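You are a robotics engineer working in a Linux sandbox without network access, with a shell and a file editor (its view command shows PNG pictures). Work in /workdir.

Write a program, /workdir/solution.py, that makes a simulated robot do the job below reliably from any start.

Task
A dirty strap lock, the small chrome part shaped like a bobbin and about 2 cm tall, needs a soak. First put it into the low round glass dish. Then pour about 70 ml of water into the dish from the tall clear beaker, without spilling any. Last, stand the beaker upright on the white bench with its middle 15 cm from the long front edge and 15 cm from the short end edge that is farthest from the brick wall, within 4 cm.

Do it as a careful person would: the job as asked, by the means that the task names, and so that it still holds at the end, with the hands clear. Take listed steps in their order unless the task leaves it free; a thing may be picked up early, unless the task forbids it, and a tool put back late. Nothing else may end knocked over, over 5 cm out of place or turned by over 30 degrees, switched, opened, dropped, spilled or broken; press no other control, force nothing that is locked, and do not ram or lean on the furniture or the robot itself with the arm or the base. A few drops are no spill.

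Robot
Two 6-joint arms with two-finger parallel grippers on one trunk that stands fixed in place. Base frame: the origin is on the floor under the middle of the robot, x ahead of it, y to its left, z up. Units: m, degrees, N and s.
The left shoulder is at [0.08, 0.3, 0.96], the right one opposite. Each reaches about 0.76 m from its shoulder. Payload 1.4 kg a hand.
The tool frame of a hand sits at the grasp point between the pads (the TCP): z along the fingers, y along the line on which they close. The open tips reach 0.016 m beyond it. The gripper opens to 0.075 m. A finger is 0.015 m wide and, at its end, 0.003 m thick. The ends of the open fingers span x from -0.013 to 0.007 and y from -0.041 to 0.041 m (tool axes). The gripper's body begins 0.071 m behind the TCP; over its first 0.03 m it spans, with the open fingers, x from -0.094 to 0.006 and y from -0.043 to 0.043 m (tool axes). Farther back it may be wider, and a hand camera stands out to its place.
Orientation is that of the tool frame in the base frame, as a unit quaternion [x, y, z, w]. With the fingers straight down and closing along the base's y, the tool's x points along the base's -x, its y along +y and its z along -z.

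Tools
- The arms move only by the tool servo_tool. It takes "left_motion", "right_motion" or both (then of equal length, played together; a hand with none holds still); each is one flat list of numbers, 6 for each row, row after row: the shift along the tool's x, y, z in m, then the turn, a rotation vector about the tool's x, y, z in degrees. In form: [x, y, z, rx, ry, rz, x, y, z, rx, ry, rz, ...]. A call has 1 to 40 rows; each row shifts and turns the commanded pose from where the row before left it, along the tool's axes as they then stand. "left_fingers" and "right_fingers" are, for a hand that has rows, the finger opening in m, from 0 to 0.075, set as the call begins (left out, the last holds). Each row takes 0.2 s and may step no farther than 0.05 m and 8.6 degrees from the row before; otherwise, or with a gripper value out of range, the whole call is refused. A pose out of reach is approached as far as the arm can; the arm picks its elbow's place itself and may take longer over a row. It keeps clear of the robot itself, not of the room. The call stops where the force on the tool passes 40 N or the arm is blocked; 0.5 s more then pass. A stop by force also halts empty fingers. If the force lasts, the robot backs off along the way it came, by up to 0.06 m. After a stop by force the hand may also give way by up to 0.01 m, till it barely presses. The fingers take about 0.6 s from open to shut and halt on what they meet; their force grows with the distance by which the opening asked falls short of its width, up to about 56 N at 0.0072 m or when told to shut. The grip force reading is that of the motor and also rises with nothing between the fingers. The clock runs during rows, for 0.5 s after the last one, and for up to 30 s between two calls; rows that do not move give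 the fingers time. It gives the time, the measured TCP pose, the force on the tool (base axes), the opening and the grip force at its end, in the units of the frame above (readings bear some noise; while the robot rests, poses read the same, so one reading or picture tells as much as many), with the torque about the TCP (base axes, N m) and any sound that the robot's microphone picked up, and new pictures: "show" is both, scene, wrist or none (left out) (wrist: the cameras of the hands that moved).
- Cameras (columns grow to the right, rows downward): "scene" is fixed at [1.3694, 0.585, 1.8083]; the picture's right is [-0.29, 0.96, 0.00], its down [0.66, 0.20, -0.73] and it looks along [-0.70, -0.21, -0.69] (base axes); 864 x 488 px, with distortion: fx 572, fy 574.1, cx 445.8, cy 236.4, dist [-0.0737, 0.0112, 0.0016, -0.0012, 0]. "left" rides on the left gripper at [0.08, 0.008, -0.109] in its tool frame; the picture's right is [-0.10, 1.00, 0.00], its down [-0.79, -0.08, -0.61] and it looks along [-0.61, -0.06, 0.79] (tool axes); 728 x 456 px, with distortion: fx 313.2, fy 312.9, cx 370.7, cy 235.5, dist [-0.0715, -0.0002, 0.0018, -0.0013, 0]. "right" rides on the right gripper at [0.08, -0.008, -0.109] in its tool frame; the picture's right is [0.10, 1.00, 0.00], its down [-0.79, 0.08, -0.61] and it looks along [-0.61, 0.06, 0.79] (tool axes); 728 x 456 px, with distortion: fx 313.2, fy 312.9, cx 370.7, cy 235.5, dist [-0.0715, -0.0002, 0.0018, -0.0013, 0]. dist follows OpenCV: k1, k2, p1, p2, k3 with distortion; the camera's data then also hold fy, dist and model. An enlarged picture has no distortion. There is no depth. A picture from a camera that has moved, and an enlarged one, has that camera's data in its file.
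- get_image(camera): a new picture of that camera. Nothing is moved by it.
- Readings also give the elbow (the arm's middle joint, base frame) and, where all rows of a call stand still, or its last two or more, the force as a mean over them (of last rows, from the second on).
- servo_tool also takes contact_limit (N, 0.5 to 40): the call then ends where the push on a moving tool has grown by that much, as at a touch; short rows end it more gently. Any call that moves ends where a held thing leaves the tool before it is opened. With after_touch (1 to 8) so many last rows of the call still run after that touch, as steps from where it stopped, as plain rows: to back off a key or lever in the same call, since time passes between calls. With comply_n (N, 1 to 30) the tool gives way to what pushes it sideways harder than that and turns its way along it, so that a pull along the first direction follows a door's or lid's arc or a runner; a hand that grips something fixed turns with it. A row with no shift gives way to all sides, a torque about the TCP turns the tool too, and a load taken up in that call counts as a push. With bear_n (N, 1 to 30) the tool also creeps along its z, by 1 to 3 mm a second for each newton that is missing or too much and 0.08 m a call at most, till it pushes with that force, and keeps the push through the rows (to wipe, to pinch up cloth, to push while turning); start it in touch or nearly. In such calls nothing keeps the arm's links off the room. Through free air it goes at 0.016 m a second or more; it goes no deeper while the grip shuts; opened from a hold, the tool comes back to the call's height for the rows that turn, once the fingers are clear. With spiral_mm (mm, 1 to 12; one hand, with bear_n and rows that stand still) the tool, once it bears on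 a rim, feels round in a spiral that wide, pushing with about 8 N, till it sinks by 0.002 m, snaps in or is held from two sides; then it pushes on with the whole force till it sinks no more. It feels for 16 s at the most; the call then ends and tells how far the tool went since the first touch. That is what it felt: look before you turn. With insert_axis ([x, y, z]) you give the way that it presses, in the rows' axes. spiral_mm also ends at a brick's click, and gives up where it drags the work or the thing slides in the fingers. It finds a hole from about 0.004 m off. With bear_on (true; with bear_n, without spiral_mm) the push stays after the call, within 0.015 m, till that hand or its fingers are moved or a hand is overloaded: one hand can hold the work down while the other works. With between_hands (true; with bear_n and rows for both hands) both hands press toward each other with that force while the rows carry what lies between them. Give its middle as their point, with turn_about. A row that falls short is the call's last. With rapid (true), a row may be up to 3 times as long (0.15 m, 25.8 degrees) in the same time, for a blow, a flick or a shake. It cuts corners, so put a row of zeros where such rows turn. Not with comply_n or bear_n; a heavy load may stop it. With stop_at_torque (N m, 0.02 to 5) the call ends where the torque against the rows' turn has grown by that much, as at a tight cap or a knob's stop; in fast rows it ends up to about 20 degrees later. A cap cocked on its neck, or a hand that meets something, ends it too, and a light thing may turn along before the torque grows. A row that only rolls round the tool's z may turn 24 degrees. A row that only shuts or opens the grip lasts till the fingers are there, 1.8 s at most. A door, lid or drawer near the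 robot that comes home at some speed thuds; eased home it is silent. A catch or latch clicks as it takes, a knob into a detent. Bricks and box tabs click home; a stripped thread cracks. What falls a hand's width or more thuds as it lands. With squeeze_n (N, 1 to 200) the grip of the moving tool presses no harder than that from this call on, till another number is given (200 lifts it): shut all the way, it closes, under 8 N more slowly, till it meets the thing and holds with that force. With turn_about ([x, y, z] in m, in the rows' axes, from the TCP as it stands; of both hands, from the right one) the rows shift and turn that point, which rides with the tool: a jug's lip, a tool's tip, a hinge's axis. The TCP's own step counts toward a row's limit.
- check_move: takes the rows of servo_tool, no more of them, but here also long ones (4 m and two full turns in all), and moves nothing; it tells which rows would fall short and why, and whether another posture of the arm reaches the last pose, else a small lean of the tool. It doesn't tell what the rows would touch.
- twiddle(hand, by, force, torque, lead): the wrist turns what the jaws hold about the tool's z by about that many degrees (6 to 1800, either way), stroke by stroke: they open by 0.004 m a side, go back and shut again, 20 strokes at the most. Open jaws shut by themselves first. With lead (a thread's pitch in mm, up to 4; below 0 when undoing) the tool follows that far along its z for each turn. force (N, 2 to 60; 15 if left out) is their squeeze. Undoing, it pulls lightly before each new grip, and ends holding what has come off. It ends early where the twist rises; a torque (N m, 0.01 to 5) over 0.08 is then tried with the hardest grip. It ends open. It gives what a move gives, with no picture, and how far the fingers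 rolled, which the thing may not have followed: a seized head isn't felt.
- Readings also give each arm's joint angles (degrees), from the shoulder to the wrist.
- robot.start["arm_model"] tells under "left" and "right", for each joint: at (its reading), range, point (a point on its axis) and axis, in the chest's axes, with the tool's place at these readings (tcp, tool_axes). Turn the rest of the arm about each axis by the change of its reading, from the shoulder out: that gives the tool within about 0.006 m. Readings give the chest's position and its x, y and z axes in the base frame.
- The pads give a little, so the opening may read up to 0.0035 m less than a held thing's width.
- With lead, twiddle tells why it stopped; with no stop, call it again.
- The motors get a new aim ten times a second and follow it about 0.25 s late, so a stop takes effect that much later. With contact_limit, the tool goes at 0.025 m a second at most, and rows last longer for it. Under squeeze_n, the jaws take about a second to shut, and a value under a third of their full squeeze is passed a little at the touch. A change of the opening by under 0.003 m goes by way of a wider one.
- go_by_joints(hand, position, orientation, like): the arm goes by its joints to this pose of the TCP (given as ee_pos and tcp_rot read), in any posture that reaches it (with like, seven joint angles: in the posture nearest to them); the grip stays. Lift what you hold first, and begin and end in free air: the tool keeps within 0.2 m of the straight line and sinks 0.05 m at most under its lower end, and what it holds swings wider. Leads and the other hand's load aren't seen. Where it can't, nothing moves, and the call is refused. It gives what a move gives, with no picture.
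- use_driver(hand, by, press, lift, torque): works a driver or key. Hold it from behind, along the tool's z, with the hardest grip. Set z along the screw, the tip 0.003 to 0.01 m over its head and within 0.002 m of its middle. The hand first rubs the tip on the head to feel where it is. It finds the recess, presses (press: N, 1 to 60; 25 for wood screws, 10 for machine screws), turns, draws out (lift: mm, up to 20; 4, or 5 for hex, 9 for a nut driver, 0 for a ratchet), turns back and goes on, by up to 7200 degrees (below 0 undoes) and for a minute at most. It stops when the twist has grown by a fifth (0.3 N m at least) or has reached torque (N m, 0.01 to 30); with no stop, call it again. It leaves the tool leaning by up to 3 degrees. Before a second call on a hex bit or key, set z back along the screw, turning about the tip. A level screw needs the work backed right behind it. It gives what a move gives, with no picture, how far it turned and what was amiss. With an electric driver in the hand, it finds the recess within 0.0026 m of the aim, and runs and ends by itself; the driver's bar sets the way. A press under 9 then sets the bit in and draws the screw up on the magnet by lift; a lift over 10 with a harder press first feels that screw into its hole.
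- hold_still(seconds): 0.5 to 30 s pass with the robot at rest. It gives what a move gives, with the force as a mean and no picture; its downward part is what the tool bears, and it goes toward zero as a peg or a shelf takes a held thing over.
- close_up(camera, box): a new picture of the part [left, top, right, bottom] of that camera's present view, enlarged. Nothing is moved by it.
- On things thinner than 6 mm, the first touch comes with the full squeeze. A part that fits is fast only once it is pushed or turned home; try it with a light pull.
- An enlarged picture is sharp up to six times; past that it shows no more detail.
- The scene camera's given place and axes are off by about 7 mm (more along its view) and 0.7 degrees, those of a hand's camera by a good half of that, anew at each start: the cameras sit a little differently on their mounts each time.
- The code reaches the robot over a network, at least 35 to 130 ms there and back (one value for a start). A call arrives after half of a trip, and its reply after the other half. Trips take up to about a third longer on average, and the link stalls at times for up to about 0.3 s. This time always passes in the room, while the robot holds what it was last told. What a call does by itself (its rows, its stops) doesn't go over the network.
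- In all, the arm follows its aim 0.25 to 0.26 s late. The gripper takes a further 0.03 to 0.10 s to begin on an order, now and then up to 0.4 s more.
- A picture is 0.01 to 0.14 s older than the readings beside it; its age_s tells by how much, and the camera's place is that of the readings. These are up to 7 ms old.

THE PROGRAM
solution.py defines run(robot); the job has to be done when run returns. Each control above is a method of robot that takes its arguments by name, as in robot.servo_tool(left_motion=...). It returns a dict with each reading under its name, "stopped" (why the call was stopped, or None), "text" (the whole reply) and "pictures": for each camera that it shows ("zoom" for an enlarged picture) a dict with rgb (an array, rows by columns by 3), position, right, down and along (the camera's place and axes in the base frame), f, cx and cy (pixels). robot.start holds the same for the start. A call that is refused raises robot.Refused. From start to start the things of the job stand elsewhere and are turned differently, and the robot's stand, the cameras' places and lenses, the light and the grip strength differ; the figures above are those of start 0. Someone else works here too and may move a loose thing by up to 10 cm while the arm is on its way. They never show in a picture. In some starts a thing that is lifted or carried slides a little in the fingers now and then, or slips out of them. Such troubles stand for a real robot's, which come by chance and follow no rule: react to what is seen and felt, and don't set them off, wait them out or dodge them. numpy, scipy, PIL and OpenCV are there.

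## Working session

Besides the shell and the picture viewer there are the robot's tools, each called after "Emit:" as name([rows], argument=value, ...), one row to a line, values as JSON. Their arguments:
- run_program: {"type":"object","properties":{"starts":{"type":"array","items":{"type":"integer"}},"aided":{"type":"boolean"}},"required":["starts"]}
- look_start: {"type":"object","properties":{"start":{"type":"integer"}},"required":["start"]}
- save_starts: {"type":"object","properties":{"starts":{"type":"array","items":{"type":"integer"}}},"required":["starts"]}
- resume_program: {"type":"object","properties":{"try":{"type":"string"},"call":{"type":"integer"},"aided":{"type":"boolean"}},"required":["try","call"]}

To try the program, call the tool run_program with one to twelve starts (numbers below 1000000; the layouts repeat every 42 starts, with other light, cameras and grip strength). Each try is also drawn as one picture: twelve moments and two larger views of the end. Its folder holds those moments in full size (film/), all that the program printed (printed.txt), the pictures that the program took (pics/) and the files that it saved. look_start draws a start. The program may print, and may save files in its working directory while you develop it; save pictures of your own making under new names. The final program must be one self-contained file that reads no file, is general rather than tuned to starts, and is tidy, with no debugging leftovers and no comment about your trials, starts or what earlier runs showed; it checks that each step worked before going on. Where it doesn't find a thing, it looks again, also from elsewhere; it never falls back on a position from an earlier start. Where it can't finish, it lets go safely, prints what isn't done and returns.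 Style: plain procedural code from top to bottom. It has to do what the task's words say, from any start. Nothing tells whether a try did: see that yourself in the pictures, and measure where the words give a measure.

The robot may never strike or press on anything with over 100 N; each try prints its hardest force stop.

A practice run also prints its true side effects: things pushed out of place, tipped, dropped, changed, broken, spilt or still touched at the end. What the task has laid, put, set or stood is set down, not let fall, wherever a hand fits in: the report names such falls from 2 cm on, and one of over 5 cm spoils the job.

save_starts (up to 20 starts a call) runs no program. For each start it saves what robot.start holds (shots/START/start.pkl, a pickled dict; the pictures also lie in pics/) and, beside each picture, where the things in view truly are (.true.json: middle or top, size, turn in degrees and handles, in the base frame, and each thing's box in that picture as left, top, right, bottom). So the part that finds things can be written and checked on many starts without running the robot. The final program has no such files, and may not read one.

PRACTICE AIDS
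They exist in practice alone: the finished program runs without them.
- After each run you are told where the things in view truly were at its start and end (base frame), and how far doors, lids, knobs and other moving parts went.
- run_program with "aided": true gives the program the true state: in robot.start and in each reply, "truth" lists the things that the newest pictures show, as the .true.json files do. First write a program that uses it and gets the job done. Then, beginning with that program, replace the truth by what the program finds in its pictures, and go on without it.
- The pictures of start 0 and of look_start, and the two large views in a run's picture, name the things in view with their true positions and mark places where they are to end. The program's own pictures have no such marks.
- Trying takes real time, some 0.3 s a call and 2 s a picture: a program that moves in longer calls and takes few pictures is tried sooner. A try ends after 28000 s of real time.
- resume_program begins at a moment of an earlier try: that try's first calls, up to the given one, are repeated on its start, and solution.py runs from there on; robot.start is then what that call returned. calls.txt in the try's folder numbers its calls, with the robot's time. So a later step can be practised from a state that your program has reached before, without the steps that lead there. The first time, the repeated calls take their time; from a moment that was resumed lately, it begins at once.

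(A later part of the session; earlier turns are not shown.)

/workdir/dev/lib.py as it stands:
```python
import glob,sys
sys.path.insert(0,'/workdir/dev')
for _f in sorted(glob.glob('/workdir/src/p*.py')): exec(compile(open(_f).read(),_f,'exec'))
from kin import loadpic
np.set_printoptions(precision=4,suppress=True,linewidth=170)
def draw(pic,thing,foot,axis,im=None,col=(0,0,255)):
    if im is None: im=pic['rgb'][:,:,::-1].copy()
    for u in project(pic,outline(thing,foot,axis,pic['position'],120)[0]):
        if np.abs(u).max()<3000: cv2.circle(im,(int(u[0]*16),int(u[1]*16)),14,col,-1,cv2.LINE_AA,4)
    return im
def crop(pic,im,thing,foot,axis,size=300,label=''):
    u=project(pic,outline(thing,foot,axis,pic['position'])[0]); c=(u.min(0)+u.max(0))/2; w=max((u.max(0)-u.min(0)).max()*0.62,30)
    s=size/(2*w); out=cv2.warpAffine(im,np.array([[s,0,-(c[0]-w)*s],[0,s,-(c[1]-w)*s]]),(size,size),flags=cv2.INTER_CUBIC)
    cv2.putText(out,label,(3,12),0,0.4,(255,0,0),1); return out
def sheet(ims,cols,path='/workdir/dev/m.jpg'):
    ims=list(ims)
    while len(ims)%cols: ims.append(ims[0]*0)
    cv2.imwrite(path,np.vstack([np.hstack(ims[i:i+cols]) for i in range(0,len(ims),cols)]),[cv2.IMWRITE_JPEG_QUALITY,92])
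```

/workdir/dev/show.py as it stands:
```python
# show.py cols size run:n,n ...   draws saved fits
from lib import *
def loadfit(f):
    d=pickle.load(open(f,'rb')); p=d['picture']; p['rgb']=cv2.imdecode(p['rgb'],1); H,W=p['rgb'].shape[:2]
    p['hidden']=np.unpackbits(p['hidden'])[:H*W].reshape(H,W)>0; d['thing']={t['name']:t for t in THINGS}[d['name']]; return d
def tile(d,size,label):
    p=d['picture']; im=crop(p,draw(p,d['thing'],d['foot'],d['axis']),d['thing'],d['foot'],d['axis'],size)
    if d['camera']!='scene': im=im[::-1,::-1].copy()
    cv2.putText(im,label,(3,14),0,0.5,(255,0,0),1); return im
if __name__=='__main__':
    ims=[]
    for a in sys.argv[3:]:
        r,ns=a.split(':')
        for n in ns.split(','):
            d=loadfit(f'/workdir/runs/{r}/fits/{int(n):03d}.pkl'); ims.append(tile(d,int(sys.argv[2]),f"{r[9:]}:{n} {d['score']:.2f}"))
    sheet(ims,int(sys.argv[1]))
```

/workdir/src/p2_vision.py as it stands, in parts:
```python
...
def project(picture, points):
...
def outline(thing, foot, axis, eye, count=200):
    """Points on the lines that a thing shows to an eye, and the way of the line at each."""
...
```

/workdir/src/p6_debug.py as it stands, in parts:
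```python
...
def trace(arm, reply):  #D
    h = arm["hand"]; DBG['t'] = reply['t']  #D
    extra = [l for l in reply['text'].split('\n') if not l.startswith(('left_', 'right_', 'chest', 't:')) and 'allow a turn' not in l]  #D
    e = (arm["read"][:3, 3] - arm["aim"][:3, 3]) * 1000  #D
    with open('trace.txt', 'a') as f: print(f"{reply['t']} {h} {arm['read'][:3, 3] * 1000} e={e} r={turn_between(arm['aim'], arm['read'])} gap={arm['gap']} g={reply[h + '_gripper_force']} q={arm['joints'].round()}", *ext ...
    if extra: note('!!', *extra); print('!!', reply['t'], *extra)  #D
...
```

```bash
cd /workdir; sed -i "s/if not l.startswith(('left_', 'right_', 'chest', 't:'))/if not l.startswith(('left_', 'right_', 'chest', 't:', 'stops so'))/" src/p6_debug.py
L(){ grep -v -E "stops so|route|water" runs/020_start$1/log.txt; }
echo == 8; L 8 | grep -B9 -A8 -m1 RETRY | cut -c1-140
echo == 22; L 22 | grep -B5 -m2 RETRY | cut -c1-140
echo == 33; L 33 | grep -B5 -m1 RETRY | cut -c1-140;  L 33 | grep -A3 blobs
echo == 20; L 20 | grep -B7 -m5 RETRY | cut -c1-200
echo == 5; L 5 | grep -B7 -A4 RETRY | cut -c1-140
```

```text
== 8
68.1 choose strap lock 7.1 left [-6.   0.  22.5] 42 [54.   3.6 94. ]
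71.9 #18 scene dish 0.80/1.00 d [ 0.1  0.1 -0. ] lean 0.1
85.5 #19 scene strap lock 0.55/1.00 d [ 2.7  7.9 -5.7] lean 0.1
85.5 #20 scene beaker 0.78/1.00 d [ 0.9  1.3 -1. ] lean 0.4
85.5 #21 scene dish 0.81/1.00 d [-0.1 -0.1  0.1] lean 0.1
85.5 #22 scene strap lock 0.55/1.00 d [ 1.2  1.9 -2.1] lean 0.2
85.5 choose strap lock 3.5 right [-6.   0.  22.5] 48 None
91.7 #23 scene dish 0.80/1.00 d [ 0.  0. -0.] lean 0.2
91.7 #24 scene strap lock 0.45/1.00 NO d [ 4.8  6.4 -6.6] lean 0.2
91.7 RETRY the strap lock is not where it was
96.7 #25 scene beaker 0.78/1.00 d [ 0.9  1.2 -0.9] lean 0.4
96.7 #26 scene dish 0.81/1.00 d [-0.3 -0.3  0.3] lean 0.2
96.7 #27 scene strap lock 0.55/1.00 d [ 0.9  1.3 -1.3] lean 0.2
96.7 #28 scene beaker 0.78/1.00 d [ 0.8  1.1 -0.8] lean 0.4
96.7 #29 scene dish 0.81/1.00 d [-0.1 -0.1  0.1] lean 0.1
96.7 #30 scene strap lock 0.55/1.00 d [ 0.9  1.3 -1.3] lean 0.2
96.7 choose strap lock 3.5 right [-6.   0.  22.5] 48 None
103.1 #31 scene dish 0.80/1.00 d [ 0.2  0.2 -0.3] lean 0.2
== 22
88.1 #28 left beaker 0.63/1.00 d [ 2.4 -0.4 -1.4] lean 0.5
88.1   shift left [10.2 15.1  4.3] twist [ 0.1  1.3 -0.5]
91.0 #29 left beaker 0.38/0.85 d [-4.6 -1.8  0.4] lean 0.6
91.0   shift left [ 6.1 13.4  5.4] twist [ 0.   0.7 -0.3]
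93.2 #30 left beaker 0.34/0.89 NO d [ 4.4 -3.7  4.3] lean 1.9
93.2 RETRY the left hand doesn't see the beaker where it was
--
108.5 #33 scene beaker 0.77/1.00 d [ 6.9  3.3 12.9] lean 0.4
108.5 #34 scene dish 0.76/1.00 d [ 9.4  7.5 14.1] lean 0.2
108.5 #35 left beaker 0.65/1.00 d [-1.5 -1.5  0.4] lean 0.7
108.5   shift left [ 9.8 15.4  2.3] twist [ 0.   1.  -0.3]
113.7 #36 left beaker 0.36/0.88 NO d [-3.6 -3.5  3.3] lean 0.5
113.7 RETRY the left hand doesn't see the beaker where it was
== 33
78.9 choose beaker 12.5 right [-6.  0. 96.] 7 None
92.3 #34 scene dish 0.75/1.00 d [-16.6 -26.1  26.7] lean 0.1
92.3 #35 right beaker 0.56/0.92 d [  0.8 -15.3  -0.5] lean 0.0
92.3   shift right [-15.7 -38.4   8.1] twist [ 1.5  2.  -2. ]
95.0 #36 right beaker 0.36/0.86 NO d [-1.4  3.2  2.7] lean 0.9
95.0 RETRY the right hand doesn't see the beaker where it was
78.9 blobs [(0.061, [0.71, -0.03]), (0.043, [0.61, -0.15]), (0.035, [0.72, -0.02]), (0.023, [0.62, -0.13])]
78.9 #28 scene strap lock 0.20/1.00 NO d [-5.7 -6.8 21.4] lean 0.1
78.9 #29 scene strap lock 0.26/1.00 NO d [22.1 17.1 -9.5] lean 94.6
78.9 #30 scene strap lock 0.02/1.00 NO d [9.5 0.3 7.3] lean 0.0
== 20
120.0 #42 left beaker 0.48/0.78 d [ 0.3 -0.   0.3] lean 52.4
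120.0   grip [-8.3 -0.5 85.9] [-0.3  0.2 -0. ]
120.0 #43 scene beaker 0.52/0.79 d [ -6.8  13.7 -10.3] lean 52.5
120.0 #44 right beaker 0.30/0.43 d [-4.7  8.4 -1.3] lean 53.2
120.0   shift left [ 6.9 -7.8 26.9] twist [ 0.8  4.1 -3.6]
120.0 TILT cmd 52.6 est 52.7 true 53 err [ 0.4 -0.7  1.5] lag [-1.3  0.3 -0. ]
120.0 #45 scene dish 0.64/1.00 d [-1.8  3.9 -6.3] lean 0.9
123.7 RETRY the left arm stopped short (stopped in row 3 (left hand): the force on the tool passed its limit at 40 N (the readings are from after the stop); the commanded pose is now the measured one)
--
259.3 #86 right beaker 0.35/0.57 d [-5.9 -8.4 -2.7] lean 3.2
259.3 #87 scene beaker 0.36/0.62 d [ -1.7  -1.3 -19.7] lean 5.8
259.3 #88 left beaker 0.33/0.72 d [  3.1  -7.9 -15.6] lean 6.3
267.1 choose beaker 0.0 right [-13.7  -2.2  59.1] 30 None
269.7 #89 right beaker 0.25/0.70 NO d [-3.7 -2.5  0.6] lean 2.8
269.7 #90 right beaker 0.24/0.57 d [15.5 35.1 33.7] lean 6.2
269.7   grip [-41.9 -32.3  30.5] [-5.6  2.7 -0.2]
269.7 RETRY the beaker has slid in the fingers
274.0 #91 scene dish 0.60/0.80 d [-2.1  4.2 -7.5] lean 0.1
274.0 choose beaker 1.1 right [-41.9 -32.3  30.5] 32 None
277.4 #92 right beaker 0.18/0.58 NO d [0.8 6.5 0.6] lean 2.1
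277.4 #93 right beaker 0.24/0.82 NO d [ -9.6 -28.6 -25.1] lean 8.6
277.4 RETRY the beaker is not seen in the hand
281.2 #94 scene dish 0.77/1.00 d [-2.1  4.3 -7.3] lean 0.3
281.2 choose beaker 1.1 right [-41.9 -32.3  30.5] 32 None
283.1 #95 right beaker 0.18/0.58 NO d [-0.6  1.1 -2.4] lean 6.1
283.1 #96 right beaker 0.23/0.82 NO d [ -9.6 -28.6 -25.2] lean 8.6
283.1 RETRY the beaker is not seen in the hand
286.8 #97 scene dish 0.77/1.00 d [-2.   4.2 -7.1] lean 0.5
286.8 choose beaker 1.1 right [-41.9 -32.3  30.5] 32 None
288.7 #98 right beaker 0.18/0.61 NO d [ 6.6  3.7 -2.5] lean 7.7
288.7 #99 right beaker 0.24/0.82 NO d [ -9.1 -28.5 -25.3] lean 8.6
288.7 RETRY the beaker is not seen in the hand
== 5
37.0 #11 scene strap lock 0.58/1.00 d [  9.2  12.  -24.9] lean 0.3
37.0 choose strap lock 0.8 right [-6.   0.  22.5] 48 None
43.6 #12 scene beaker 0.70/1.00 d [-2.1 -2.8  4.7] lean 0.5
43.6 #13 scene dish 0.76/1.00 d [-2.3 -1.6  5.6] lean 0.2
43.6 #14 right strap lock 0.65/1.00 d [1.1 1.3 2.7] lean 2.1
43.6   shift right [ 4.1 -1.8  3.3] twist [-0.3  0.1  0.2]
48.9 #15 right strap lock 0.29/1.00 NO d [-15.   11.6  18.6] lean 2.4
48.9 RETRY the right hand doesn't see the strap lock where it was
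59.8 #16 scene beaker 0.79/1.00 d [-2.8 -3.1  5.4] lean 0.3
59.8 #17 scene dish 0.78/1.00 d [-2.  -1.5  5. ] lean 0.2
59.8 #18 scene strap lock 0.49/1.00 d [-2.5 39.6 23.2] lean 0.1
59.8 #19 scene beaker 0.79/1.00 d [-2.5 -3.1  5.2] lean 0.3
--
200.1   grip [-11.   -2.2  62.7] [-0.1  0.3  0. ]
208.7 #69 scene dish 0.01/0.06 NO d [-12.1   2.2  -6.1] lean 0.0
208.7 #70 left dish 0.73/1.00 d [ 0.3  1.6 -1.2] lean 0.2
208.7 DISH 59.0 0.49
208.7 TILT cmd 66.7 est 66.6 true 66 err [-3.9 -5.2  7.8] lag [-1.1 -0.5  5.3]
208.7 #71 right beaker 0.33/0.80 NO d [ 1.2  2.1 -1.2] lean 66.6
208.7 #72 right beaker 0.34/0.97 NO d [16.1 11.3 -9.7] lean 66.3
231.4 RETRY the beaker is not seen in the hand
235.6 #73 scene dish 0.77/1.00 d [-2.4 -1.7  5.7] lean 0.2
235.6 choose beaker 1.1 right [-11.   -2.2  62.7] 29 None
235.6 pour 51.11394200814728 40.00000000000001
235.6 #74 scene dish 0.77/1.00 d [-2.2 -1.5  5.1] lean 0.2
```

```bash
cd /workdir/dev && python - <<'E'
import re
s=open('show.py').read()
s=s.replace("p=d['picture']; im=crop(p,draw(p,d['thing'],d['foot'],d['axis']),d['thing'],d['foot'],d['axis'],size)","""p=d['picture']; im=crop(p,p['rgb'][:,:,::-1].copy(),d['thing'],d['foot'],d['axis'],size)
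    u=project(p,outline(d['thing'],d['foot'],d['axis'],p['position'])[0]); c=(u.min(0)+u.max(0))/2; w=max(np.ptp(u,axis=0).max()*0.62,30)
    for q in (u[::4]-c+w)*size/(2*w): cv2.circle(im,(int(q[0]*16),int(q[1]*16)),14,(0,0,255),-1,cv2.LINE_AA,4)""")
open('show.py','w').write(s)
E
python show.py 5 390 020_start8:22,24 020_start22:29,30 020_start33:36,29,27 020_start20:89,90 020_start5:71,15,18 020_start33:30,31,32; cd ..; grep -E "#3[0-3] " runs/020_start33/log.txt; grep -E "^(11[5-9]|12[0-9])\." runs/020_start20/trace.txt | cut -c1-200; grep -E "RETRY|DISH|choose|pour " runs/020_start20/log.txt | head -20 | cut -c1-150
```

```text
78.9 #30 scene strap lock 0.02/1.00 NO d [9.5 0.3 7.3] lean 0.0
78.9 #31 scene strap lock 0.03/1.00 NO d [  0.7 -11.9  -2.5] lean 99.7
78.9 #32 scene strap lock 0.20/1.00 NO d [-2.6  5.9 -1.1] lean 0.2
78.9 #33 scene strap lock 0.44/1.00 d [ -8.8 -10.4  12.2] lean 96.6
115.6 left [ 598.9 -106.7 1069.5] e=[-0.1 -1.3 -4.8] r=[ 0.3  0.7 -0. ] gap=0.0694 g=32.9 q=[-38.  48.  44.  20.   4.  42.]
116.4 left [ 599.4 -105.8 1070.5] e=[ 0.4 -0.4 -3.8] r=[ 0.4  0.4 -0.1] gap=0.0694 g=33.0 q=[-38.  48.  44.  20.   4.  42.]
120.0 left [ 584.8 -134.1 1063.8] e=[-1.3  0.3 -0. ] r=[-0.2  0.4 -0.5] gap=0.0694 g=33.1 q=[-45.  57.  27.  31.  -9.  54.]
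122.6 left [ 586.8 -137.2 1046. ] e=[ -3.5   4.7 -19. ] r=[1.6 0.9 0.1] gap=0.0694 g=32.8 q=[-45.  60.  25.  32. -10.  54.] stops so far: 1, the hardest at 40 N stopped in row 3 (left hand): the force
123.7 left [ 586.2 -134.9 1034.4] e=[ -4.1   7.  -30.6] r=[2.8 1.9 0.4] gap=0.0694 g=32.7 q=[-45.  60.  27.  32. -10.  54.] stops so far: 2, the hardest at 40 N stopped in row 3 (left hand): the force
125.1 left [ 587.5 -135.5 1040.6] e=[ 1.3 -0.6  6.2] r=[-0.7 -0.6  0. ] gap=0.0694 g=32.6 q=[-45.  60.  26.  32. -10.  54.] stops so far: 2, the hardest at 40 N
126.8 right [ 303.2 -390.9 1110. ] e=[-1.1 -2.   0. ] r=[ 0.3 -0.5 -0.8] gap=0.0753 g=0.0 q=[-22. -30. 106.  56.  -2.   0.] stops so far: 2, the hardest at 40 N
37.5 choose strap lock 0.8 right [-6.   0.  22.5] 48 None
60.6 choose strap lock 0.4 right [-6.   0.  22.5] 48 None
79.5 choose beaker 9.9 left [-4.  0. 86.] 14 [57.9  1.8 94. ]
97.1 choose beaker 5.8 left [-6.8 -0.7 85.8] 14 None
97.1 pour -53.81775254967837 -68.0
123.7 RETRY the left arm stopped short (stopped in row 3 (left hand): the force on the tool passed its limit at 40 N (the readings are from after the 
126.8 choose beaker 7.4 left [-8.3 -0.5 85.9] 17 [58.2 -2.1 94. ]
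150.5 choose beaker 4.2 right [-2.  0. 64.] 28 None
169.6 choose beaker 4.2 right [-2.6 -0.5 62. ] 29 None
169.6 pour 38.968825741292186 40.00000000000001
211.6 DISH 40.5 0.53
219.9 DISH 42.0 0.51
228.0 DISH 50.0 0.53
236.3 DISH 75.0 0.52
267.1 choose beaker 0.0 right [-13.7  -2.2  59.1] 30 None
269.7 RETRY the beaker has slid in the fingers
274.0 choose beaker 1.1 right [-41.9 -32.3  30.5] 32 None
277.4 RETRY the beaker is not seen in the hand
281.2 choose beaker 1.1 right [-41.9 -32.3  30.5] 32 None
283.1 RETRY the beaker is not seen in the hand
```

View /workdir/dev/m.jpg

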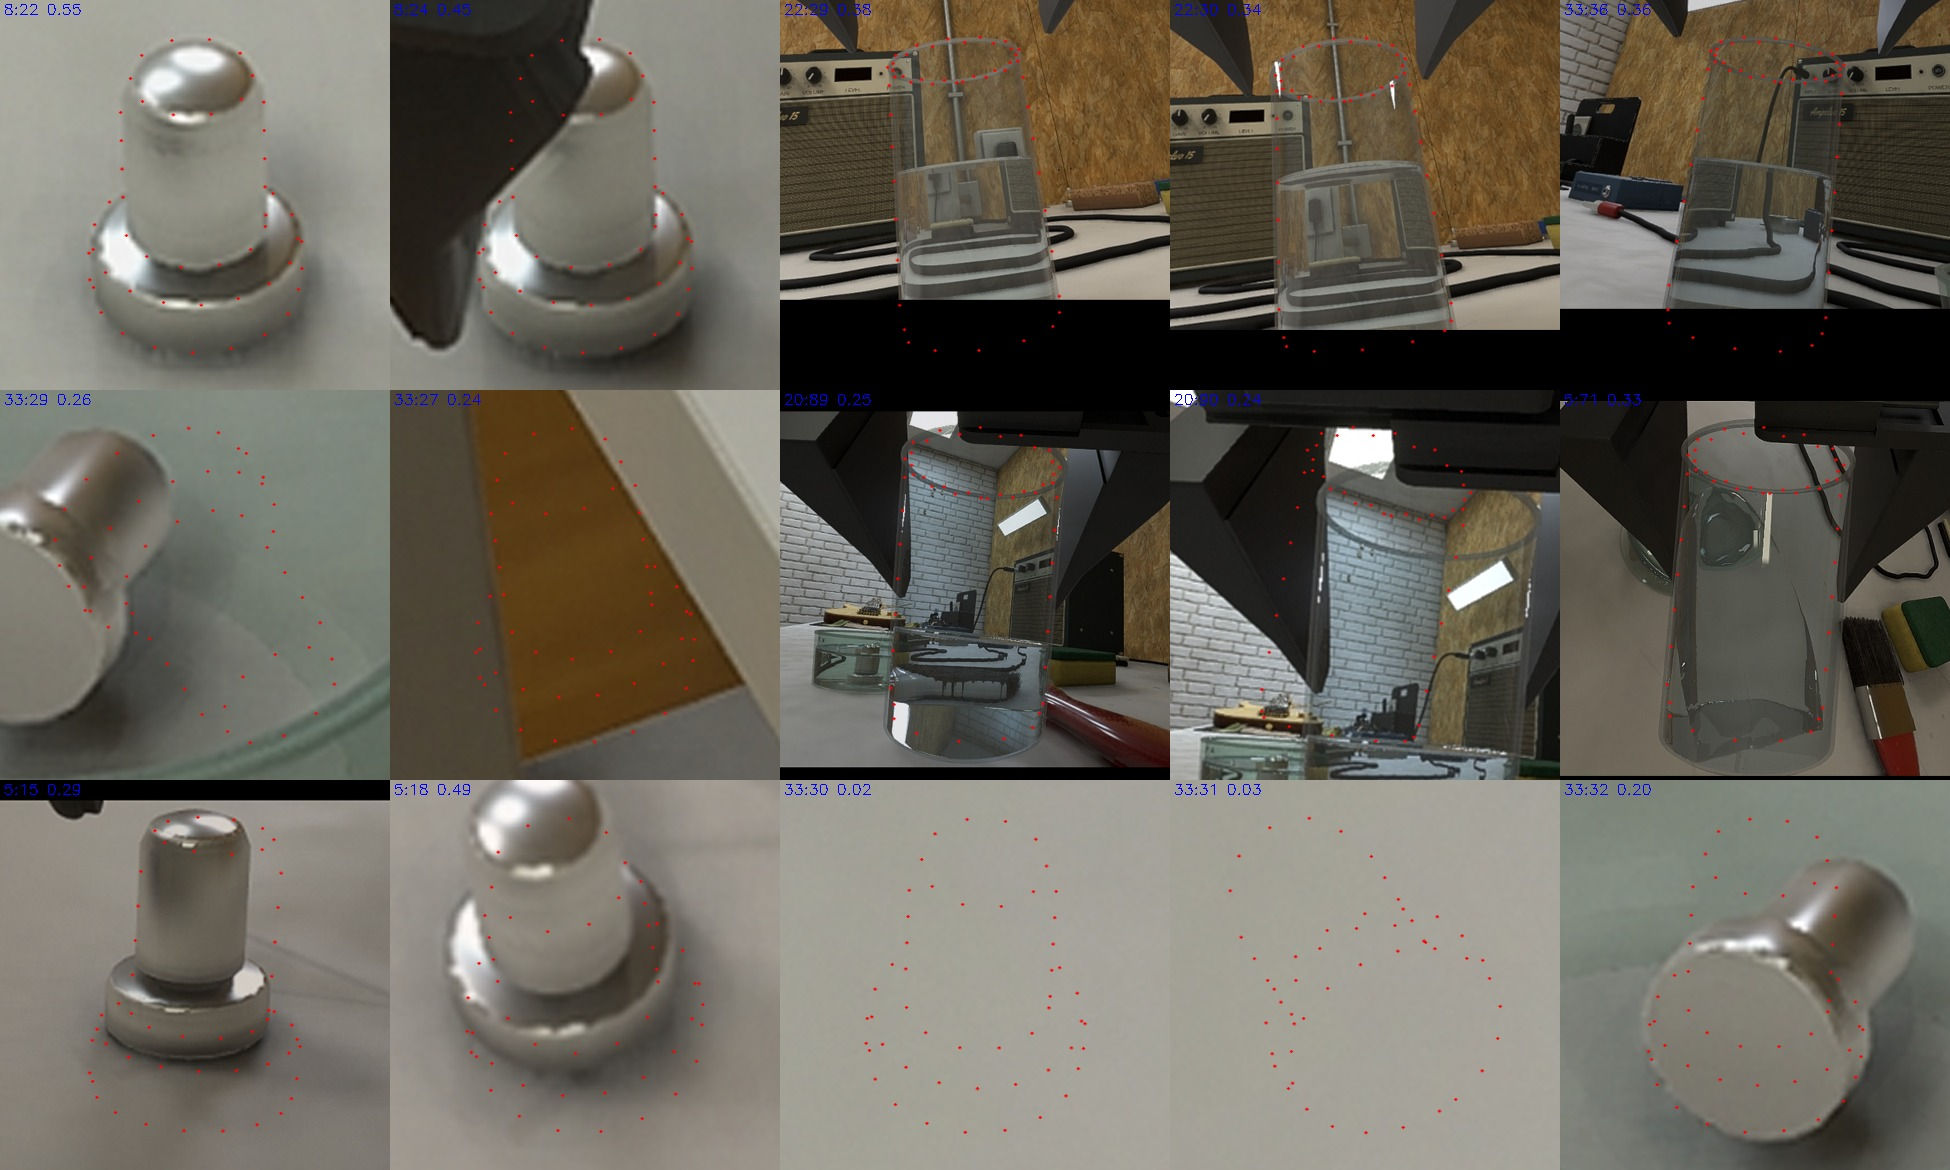

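```bash
cd /workdir && python - <<'E'
import re,glob
for f in sorted(glob.glob('runs/0[12]*/trace.txt')):
    q=[(float(m[2].split()[2]),m[0],m[1]) for m in re.findall(r'^(\S+) (\w+) .* q=\[(.*?)\]',open(f).read(),re.M)]
    if q and min(q)[0]<45: print(f[5:-10],sorted(q)[:6])
E
grep -E "#(3|11|14|15|18|2[0-6]) |shift right" runs/020_start5/log.txt | head -18 | cut -c1-120; grep "  grip" runs/020_start5/log.txt | cut -c1-60 | tr '\n' ';'; echo; grep "  grip" runs/020_start20/log.txt | cut -c1-60| tr '\n' ';'; grep TILT runs/020_start{20,5,3}/log.txt | cut -c15-130
```

```text
013_start1 [(44.0, '107.2', 'right'), (45.0, '104.7', 'right'), (45.0, '106.3', 'right'), (46.0, '102.7', 'right'), (48.0, '101.8', 'right'), (53.0, '67.5', 'right')]
020_start15 [(18.0, '46.5', 'left'), (31.0, '67.5', 'left'), (32.0, '65.9', 'left'), (32.0, '66.7', 'left'), (34.0, '54.3', 'left'), (35.0, '50.4', 'left')]
020_start20 [(25.0, '122.6', 'left'), (26.0, '125.1', 'left'), (27.0, '120.0', 'left'), (27.0, '123.7', 'left'), (40.0, '84.9', 'left'), (41.0, '97.1', 'left')]
020_start22 [(17.0, '242.1', 'left'), (17.0, '244.1', 'left'), (17.0, '245.8', 'left'), (19.0, '213.3', 'left'), (20.0, '128.2', 'left'), (21.0, '108.5', 'left')]
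020_start3 [(41.0, '147.6', 'left'), (42.0, '139.6', 'left'), (43.0, '155.2', 'left'), (44.0, '131.2', 'left'), (47.0, '120.4', 'left'), (47.0, '165.2', 'left')]
020_start33 [(41.0, '132.2', 'right'), (41.0, '172.0', 'right'), (41.0, '189.9', 'right'), (41.0, '207.9', 'right'), (41.0, '226.1', 'right'), (41.0, '248.7', 'right')]
0 #3 scene strap lock 0.57/1.00 d [ 10.6  15.5 -22. ] lean 0.4
21.3   shift right [ 3.  -3.1  0.6] twist [-0.3  0.1  0.2]
37.0 #11 scene strap lock 0.58/1.00 d [  9.2  12.  -24.9] lean 0.3
43.6 #14 right strap lock 0.65/1.00 d [1.1 1.3 2.7] lean 2.1
43.6   shift right [ 4.1 -1.8  3.3] twist [-0.3  0.1  0.2]
48.9 #15 right strap lock 0.29/1.00 NO d [-15.   11.6  18.6] lean 2.4
59.8 #18 scene strap lock 0.49/1.00 d [-2.5 39.6 23.2] lean 0.1
59.8 #20 scene dish 0.77/1.00 d [-2.1 -1.4  5. ] lean 0.2
59.8 #21 scene strap lock 0.57/1.00 d [ 10.9  16.7 -21. ] lean 0.2
65.3 #22 scene beaker 0.79/1.00 d [-2.7 -3.2  5.5] lean 0.3
65.3 #23 scene dish 0.77/1.00 d [-2.  -1.4  4.8] lean 0.2
65.3 #24 scene strap lock 0.58/1.00 d [  7.4  10.7 -19.8] lean 0.3
65.3 #25 left strap lock 0.75/1.00 d [ 0.9 -1.9 -8.1] lean 0.6
69.3 #26 left strap lock 0.72/1.00 d [-2.2 10.1  3.9] lean 1.0
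149.3   shift right [ 3.  -4.7  3.7] twist [-0.3  0.9  0.2]
152.3   shift right [ 6.8 -4.8  7.3] twist [-0.1  0.3 -0. ]
154.2   shift right [ 5.6 -5.4  7.3] twist [-0.2  0.2  0.1]
178.4   shift right [ 6.4 -2.4  3.3] twist [-0.5  0.1  0.6]
126.5   grip [-1.4 -0.2 65.7] [ 0.2 -0.8 -0. ];130.2   grip [-1.6  0.7 65.7] [ 0.5 -0.  -0. ];160.7   grip [-2.4 -0.2 64.4] [ 0.1 -0.5 -0. ];164.6   grip [-2.2 -0.4 66. ] [0.4 2.9 0. ];168.1   grip [-1.  -0.6 65.4] [-0.2 -1.3 -0. ];171.5   grip [-1.4  0.2 65.4] [0.4 0.1 0. ];175.3   grip [-1.   0.3 65.1] [-0.1 -0.5 -0. ];184.1   grip [-0.4 -0.6 66.1] [-0.3  1.   0. ];187.8   grip [-1.5  0.4 65.3] [ 0.2 -0.6 -0. ];200.1   grip [-11.   -2.2  62.7] [-0.1  0.3  0. ];237.7   grip [-0.2  0.4 65.7] [0.1 2.6 0. ];252.8   grip [-0.2 -0.7 65.9] [-0.1 -0.2 -0. ];258.1   grip [-0.4 -0.8 65.7] [0.1 0.  0. ];267.5   grip [-0.4 -0.8 65.9] [-0.2  0.2  0. ];275.6   grip [ 0.7 -0.8 66.5] [-0.1  1.   0. ];316.7   grip [-1.1 -1.1 66.7] [0.2 0.5 0. ];319.9   grip [ 0.2  0.  65.8] [ 0.6 -1.5 -0. ];
97.1   grip [-6.8 -0.7 85.8] [ 0.3 -0.3 -0. ];101.4   grip [-6.9 -0.5 85.4] [-0.6 -0.6 -0. ];105.4   grip [-6.9 -0.3 85.5] [-0.   0.2 -0. ];116.4   grip [-8.3 -0.3 85.9] [ 0.2  3.5 -0. ];120.0   grip [-8.3 -0.5 85.9] [-0.3  0.2 -0. ];130.4   grip [-8.2 -0.4 85.7] [-0.3 -0.7  0. ];134.0   grip [-7.9 -0.3 86.1] [ 0.7  0.4 -0. ];169.6   grip [-2.6 -0.5 62. ] [-0.1  0.8 -0. ];173.6   grip [-4.6 -0.3 63.2] [-0.3  1.9 -0. ];177.5   grip [-5.6 -0.6 63.8] [-0.5  1.3 -0. ];181.3   grip [-8.3 -2.1 64.7] [ 0.6  1.8 -0. ];194.3   grip [-8.1  0.5 63.7] [ 0.3 -1.2  0. ];199.5   grip [-5.8 -0.5 62.2] [ 0.1 -2.5  0. ];211.6   grip [-4.2  0.9 61.4] [ 0.6 -1.4 -0. ];219.9   grip [-4.5  0.7 61.1] [-0.1 -0.1 -0. ];228.0   grip [-13.7  -2.2  59.1] [-0.9  1.   0. ];269.7   grip [-41.9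 -32.3  30.5] [-5.6  2.7 -0.2];20/log.txt:108.3 TILT cmd 0.0 est 0.8 true 1 err [ 0.5 -1.1  1.2] lag [-0.2  0.8 -1.3]
20/log.txt:116.4 TILT cmd 36.8 est 35.7 true 36 err [ 0.5 -0.6  1.1] lag [ 0.4 -0.4 -3.8]
20/log.txt:120.0 TILT cmd 52.6 est 52.7 true 53 err [ 0.4 -0.7  1.5] lag [-1.3  0.3 -0. ]
20/log.txt:186.1 TILT cmd 0.0 est 3.4 true 2 err [-0.7  3.8  0.4] lag [0.7 0.2 0.8]
20/log.txt:194.3 TILT cmd 36.8 est 39.5 true 41 err [ 1.  -2.6 -0.7] lag [ 0.8 -0.1 -6. ]
20/log.txt:199.5 TILT cmd 52.6 est 54.7 true 54 err [ 0.9 -4.3 -0.5] lag [-0.2 -0.5  0.7]
20/log.txt:211.6 TILT cmd 65.0 est 64.6 true 64 err [ 0.8 -3.3  0.9] lag [ 1.7 -1.2  8.6]
20/log.txt:219.9 TILT cmd 66.6 est 66.0 true 64 err [ 1.2 -2.9 -1.3] lag [ 2.2 -1.9  9.5]
20/log.txt:228.0 TILT cmd 68.2 est 67.5 true 65 err [ 1.6 -3.8 -0.5] lag [ 1.8 -2.3  9.3]
20/log.txt:236.3 TILT cmd 69.8 est 69.3 true 69 err [-3.2 -7.5  8.2] lag [ 2.4 -3.   9.1]
5/log.txt:178.4 TILT cmd 0.0 est 1.6 true 2 err [2.7 1.4 0.1] lag [0.7 0.7 0. ]
5/log.txt:184.1 TILT cmd 36.9 est 36.3 true 36 err [ 1.1  0.8 -0.3] lag [0.6 0.5 0.7]
5/log.txt:187.8 TILT cmd 52.7 est 53.1 true 53 err [-0.1  0.2  0.2] lag [-0.6  1.5  0.7]
5/log.txt:200.1 TILT cmd 65.1 est 65.1 true 65 err [0.6 0.1 0. ] lag [-0.6 -0.5  3.5]
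5/log.txt:208.7 TILT cmd 66.7 est 66.6 true 66 err [-3.9 -5.2  7.8] lag [-1.1 -0.5  5.3]
5/log.txt:240.9 TILT cmd 0.0 est 3.7 true 4 err [2.4 3.2 0.7] lag [-1.1  0.5  1.5]
5/log.txt:252.8 TILT cmd 40.6 est 41.0 true 41 err [ 3.4 -0.5 -0. ] lag [0.1 0.8 0.5]
5/log.txt:258.1 TILT cmd 58.0 est 58.3 true 58 err [ 2.8 -1.2  1. ] lag [ 0.3  0.3 -0.8]
5/log.txt:267.5 TILT cmd 65.2 est 64.8 true 65 err [ 3.5 -1.6  1.7] lag [ 0.3 -0.9 -0.2]
5/log.txt:275.6 TILT cmd 66.4 est 66.0 true 66 err [ 3.8 -1.7  1.9] lag [-0.  -0.9  1.4]
5/log.txt:283.9 TILT cmd 67.6 est 67.3 true 68 err [ 3.9 -0.7  0.9] lag [-1.1 -0.1  1.2]
3/log.txt:109.9 TILT cmd 0.0 est 0.3 true 0 err [-0.2  0.9 -2.1] lag [-0.1 -0.   0.1]
3/log.txt:116.3 TILT cmd 36.8 est 37.6 true 37 err [ 0.4  1.  -1.8] lag [-0.7 -0.4 -0.1]
3/log.txt:120.4 TILT cmd 52.5 est 52.5 true 52 err [ 0.3  0.8 -0.6] lag [ 1.1 -1.4  0.2]
3/log.txt:131.2 TILT cmd 65.0 est 64.5 true 64 err [ 1.2  1.4 -0.7] lag [ 0.6 -1.9  3.3]
3/log.txt:139.6 TILT cmd 66.6 est 66.3 true 66 err [ 1.2  2.  -0.6] lag [ 0.6 -1.3  5.8]
3/log.txt:147.6 TILT cmd 67.8 est 67.6 true 68 err [ 0.7  1.4 -0.2] lag [ 1.3 -2.5  5.1]
3/log.txt:155.2 TILT cmd 68.4 est 68.5 true 68 err [0.5 2.2 3.9] lag [ 2.5 -2.2 -4.1]
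```

```bash
cd /workdir && grep -E " 1(16|2[0-3])\.[0-9] s" runs/020_start20/calls.txt | tr '\n' ';'; cat > solution.py <<'E'
def run(robot):
    s=robot.start; print(s['left_force'],s['left_joint angles'],s['left_ee_pos'])
    for i in range(3):
        r=robot.hold_still(seconds=0.5); print(r['left_force'],r['left_ee_pos'])
    for z in (0,-0.001,-0.001,-0.002,-0.002,-0.004,-0.004,-0.01,0.01,0.004,0.004,0.002,0.002,0.001,0.001,0.001):
        r=robot.servo_tool(left_motion=[0,0,z/3,0,0,0]*3); print(z,r['left_force'],r['left_joint angles'][3],r['left_ee_pos'],(r['stopped'] or '')[:20])
E
cd dev; python show.py 3 600 020_start20:42,43,44
```

```text
89 116.4 s servo_tool;90 116.5 s close_up;91 116.8 s close_up;93 120.0 s servo_tool;94 120.1 s close_up;95 120.4 s close_up;96 120.7 s close_up;97 121.0 s close_up;98 122.6 s servo_tool;99 123.7 s servo_tool;
```

View /workdir/dev/m.jpg

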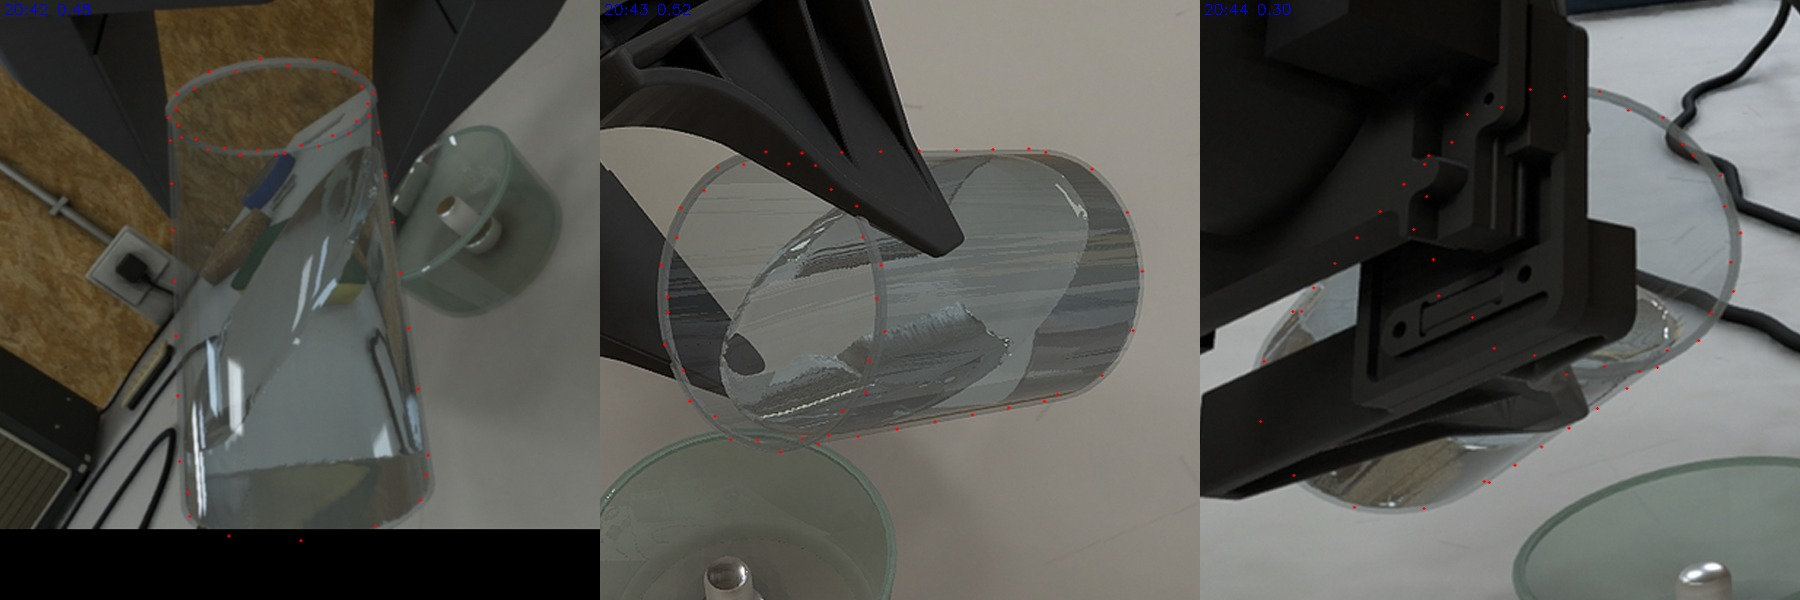

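Emit:
resume_program(try="runs/020_start20", call=97)

```text
start 20: the program ran to its end; ended at 143 s after 19 calls; force stops 0; side effects: water jug tipped; water jug is still touched; picture: runs/021_start20/film.png
truly, at the start (base frame, m): chrome strap lock middle [0.547, 0.005, 0.952], turned 148.0 degrees; glass cleaning dish middle [0.578, -0.166, 0.958], turned 64.0 degrees; beaker of water middle [0.768, 0.133, 0.995], turned 117.0 degrees; bench front strip top [0.774, 0.117, 0.94], turned -45.0 degrees; open-ended spanner middle [0.521, -0.42, 0.941], turned -40.0 degrees; dusting brush middle [0.594, -0.283, 0.948], turned 45.0 degrees
truly, at the end (base frame, m): chrome strap lock middle [0.574, -0.166, 0.956], turned 128.0 degrees; glass cleaning dish middle [0.577, -0.166, 0.958], turned 64.0 degrees; beaker of water middle [0.604, -0.107, 1.024], turned 83.0 degrees; bench front strip top [0.774, 0.117, 0.94], turned -45.0 degrees; dusting brush middle [0.594, -0.283, 0.948], turned 45.0 degrees; sponge middle [0.735, -0.283, 0.956]; open-ended spanner middle [0.521, -0.42, 0.941], turned -40.0 degrees; guitar lead middle [0.977, -0.084, 0.959]; tremolo spring middle [0.799, -0.488, 0.944], turned 15.0 degrees; sanding block middle [0.877, -0.438, 0.955], turned -15.0 degrees
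[-5.0, 3.7, -3.5] [44.8, 57.1, 0.0, 27.2, 31.0, 99.3, -53.6] [0.5849, -0.1344, 1.0637]
[-3.4, 5.1, -4.6] [0.5849, -0.1344, 1.0637]
[-4.4, 4.9, -4.0] [0.5849, -0.1345, 1.0638]
[-4.2, 5.2, -4.1] [0.5849, -0.1345, 1.0638]
0 [-4.1, 4.5, -3.4] 27.1 [0.5849, -0.1346, 1.0639] 
-0.001 [7.6, -5.8, 1.7] 27.4 [0.5857, -0.1352, 1.0518] 
-0.001 [7.1, -5.9, 0.3] 27.9 [0.5855, -0.1351, 1.0491] 
-0.002 [10.4, -9.1, 2.2] 29.6 [0.5837, -0.134, 1.0486] 
-0.002 [9.8, -8.2, 1.4] 32.9 [0.5818, -0.1321, 1.0502] 
-0.004 [8.4, -7.5, -0.6] 35.4 [0.5792, -0.1303, 1.0513] 
-0.004 [3.2, -1.5, -2.3] 38.5 [0.5763, -0.1282, 1.0524] 
-0.01 [7.4, -6.2, 0.5] 44.4 [0.5682, -0.1231, 1.0576] 
0.01 [-6.9, 7.5, -6.0] 39.8 [0.5732, -0.1274, 1.0753] 
0.004 [-5.7, 7.0, -5.1] 37.5 [0.576, -0.1292, 1.0707] 
0.004 [-6.1, 6.8, -4.4] 34.3 [0.5792, -0.1319, 1.0699] 
0.002 [-10.5, 10.5, -6.6] 31.8 [0.5812, -0.133, 1.0696] 
0.002 [-6.5, 7.5, -5.8] 29.8 [0.5825, -0.1342, 1.0687] 
0.001 [-6.8, 6.6, -4.2] 29.3 [0.5833, -0.1343, 1.0682] 
0.001 [-5.5, 6.2, -4.8] 29.3 [0.5832, -0.1346, 1.068] 
0.001 [-8.1, 8.7, -5.9] 27.3 [0.5839, -0.1353, 1.07]
```

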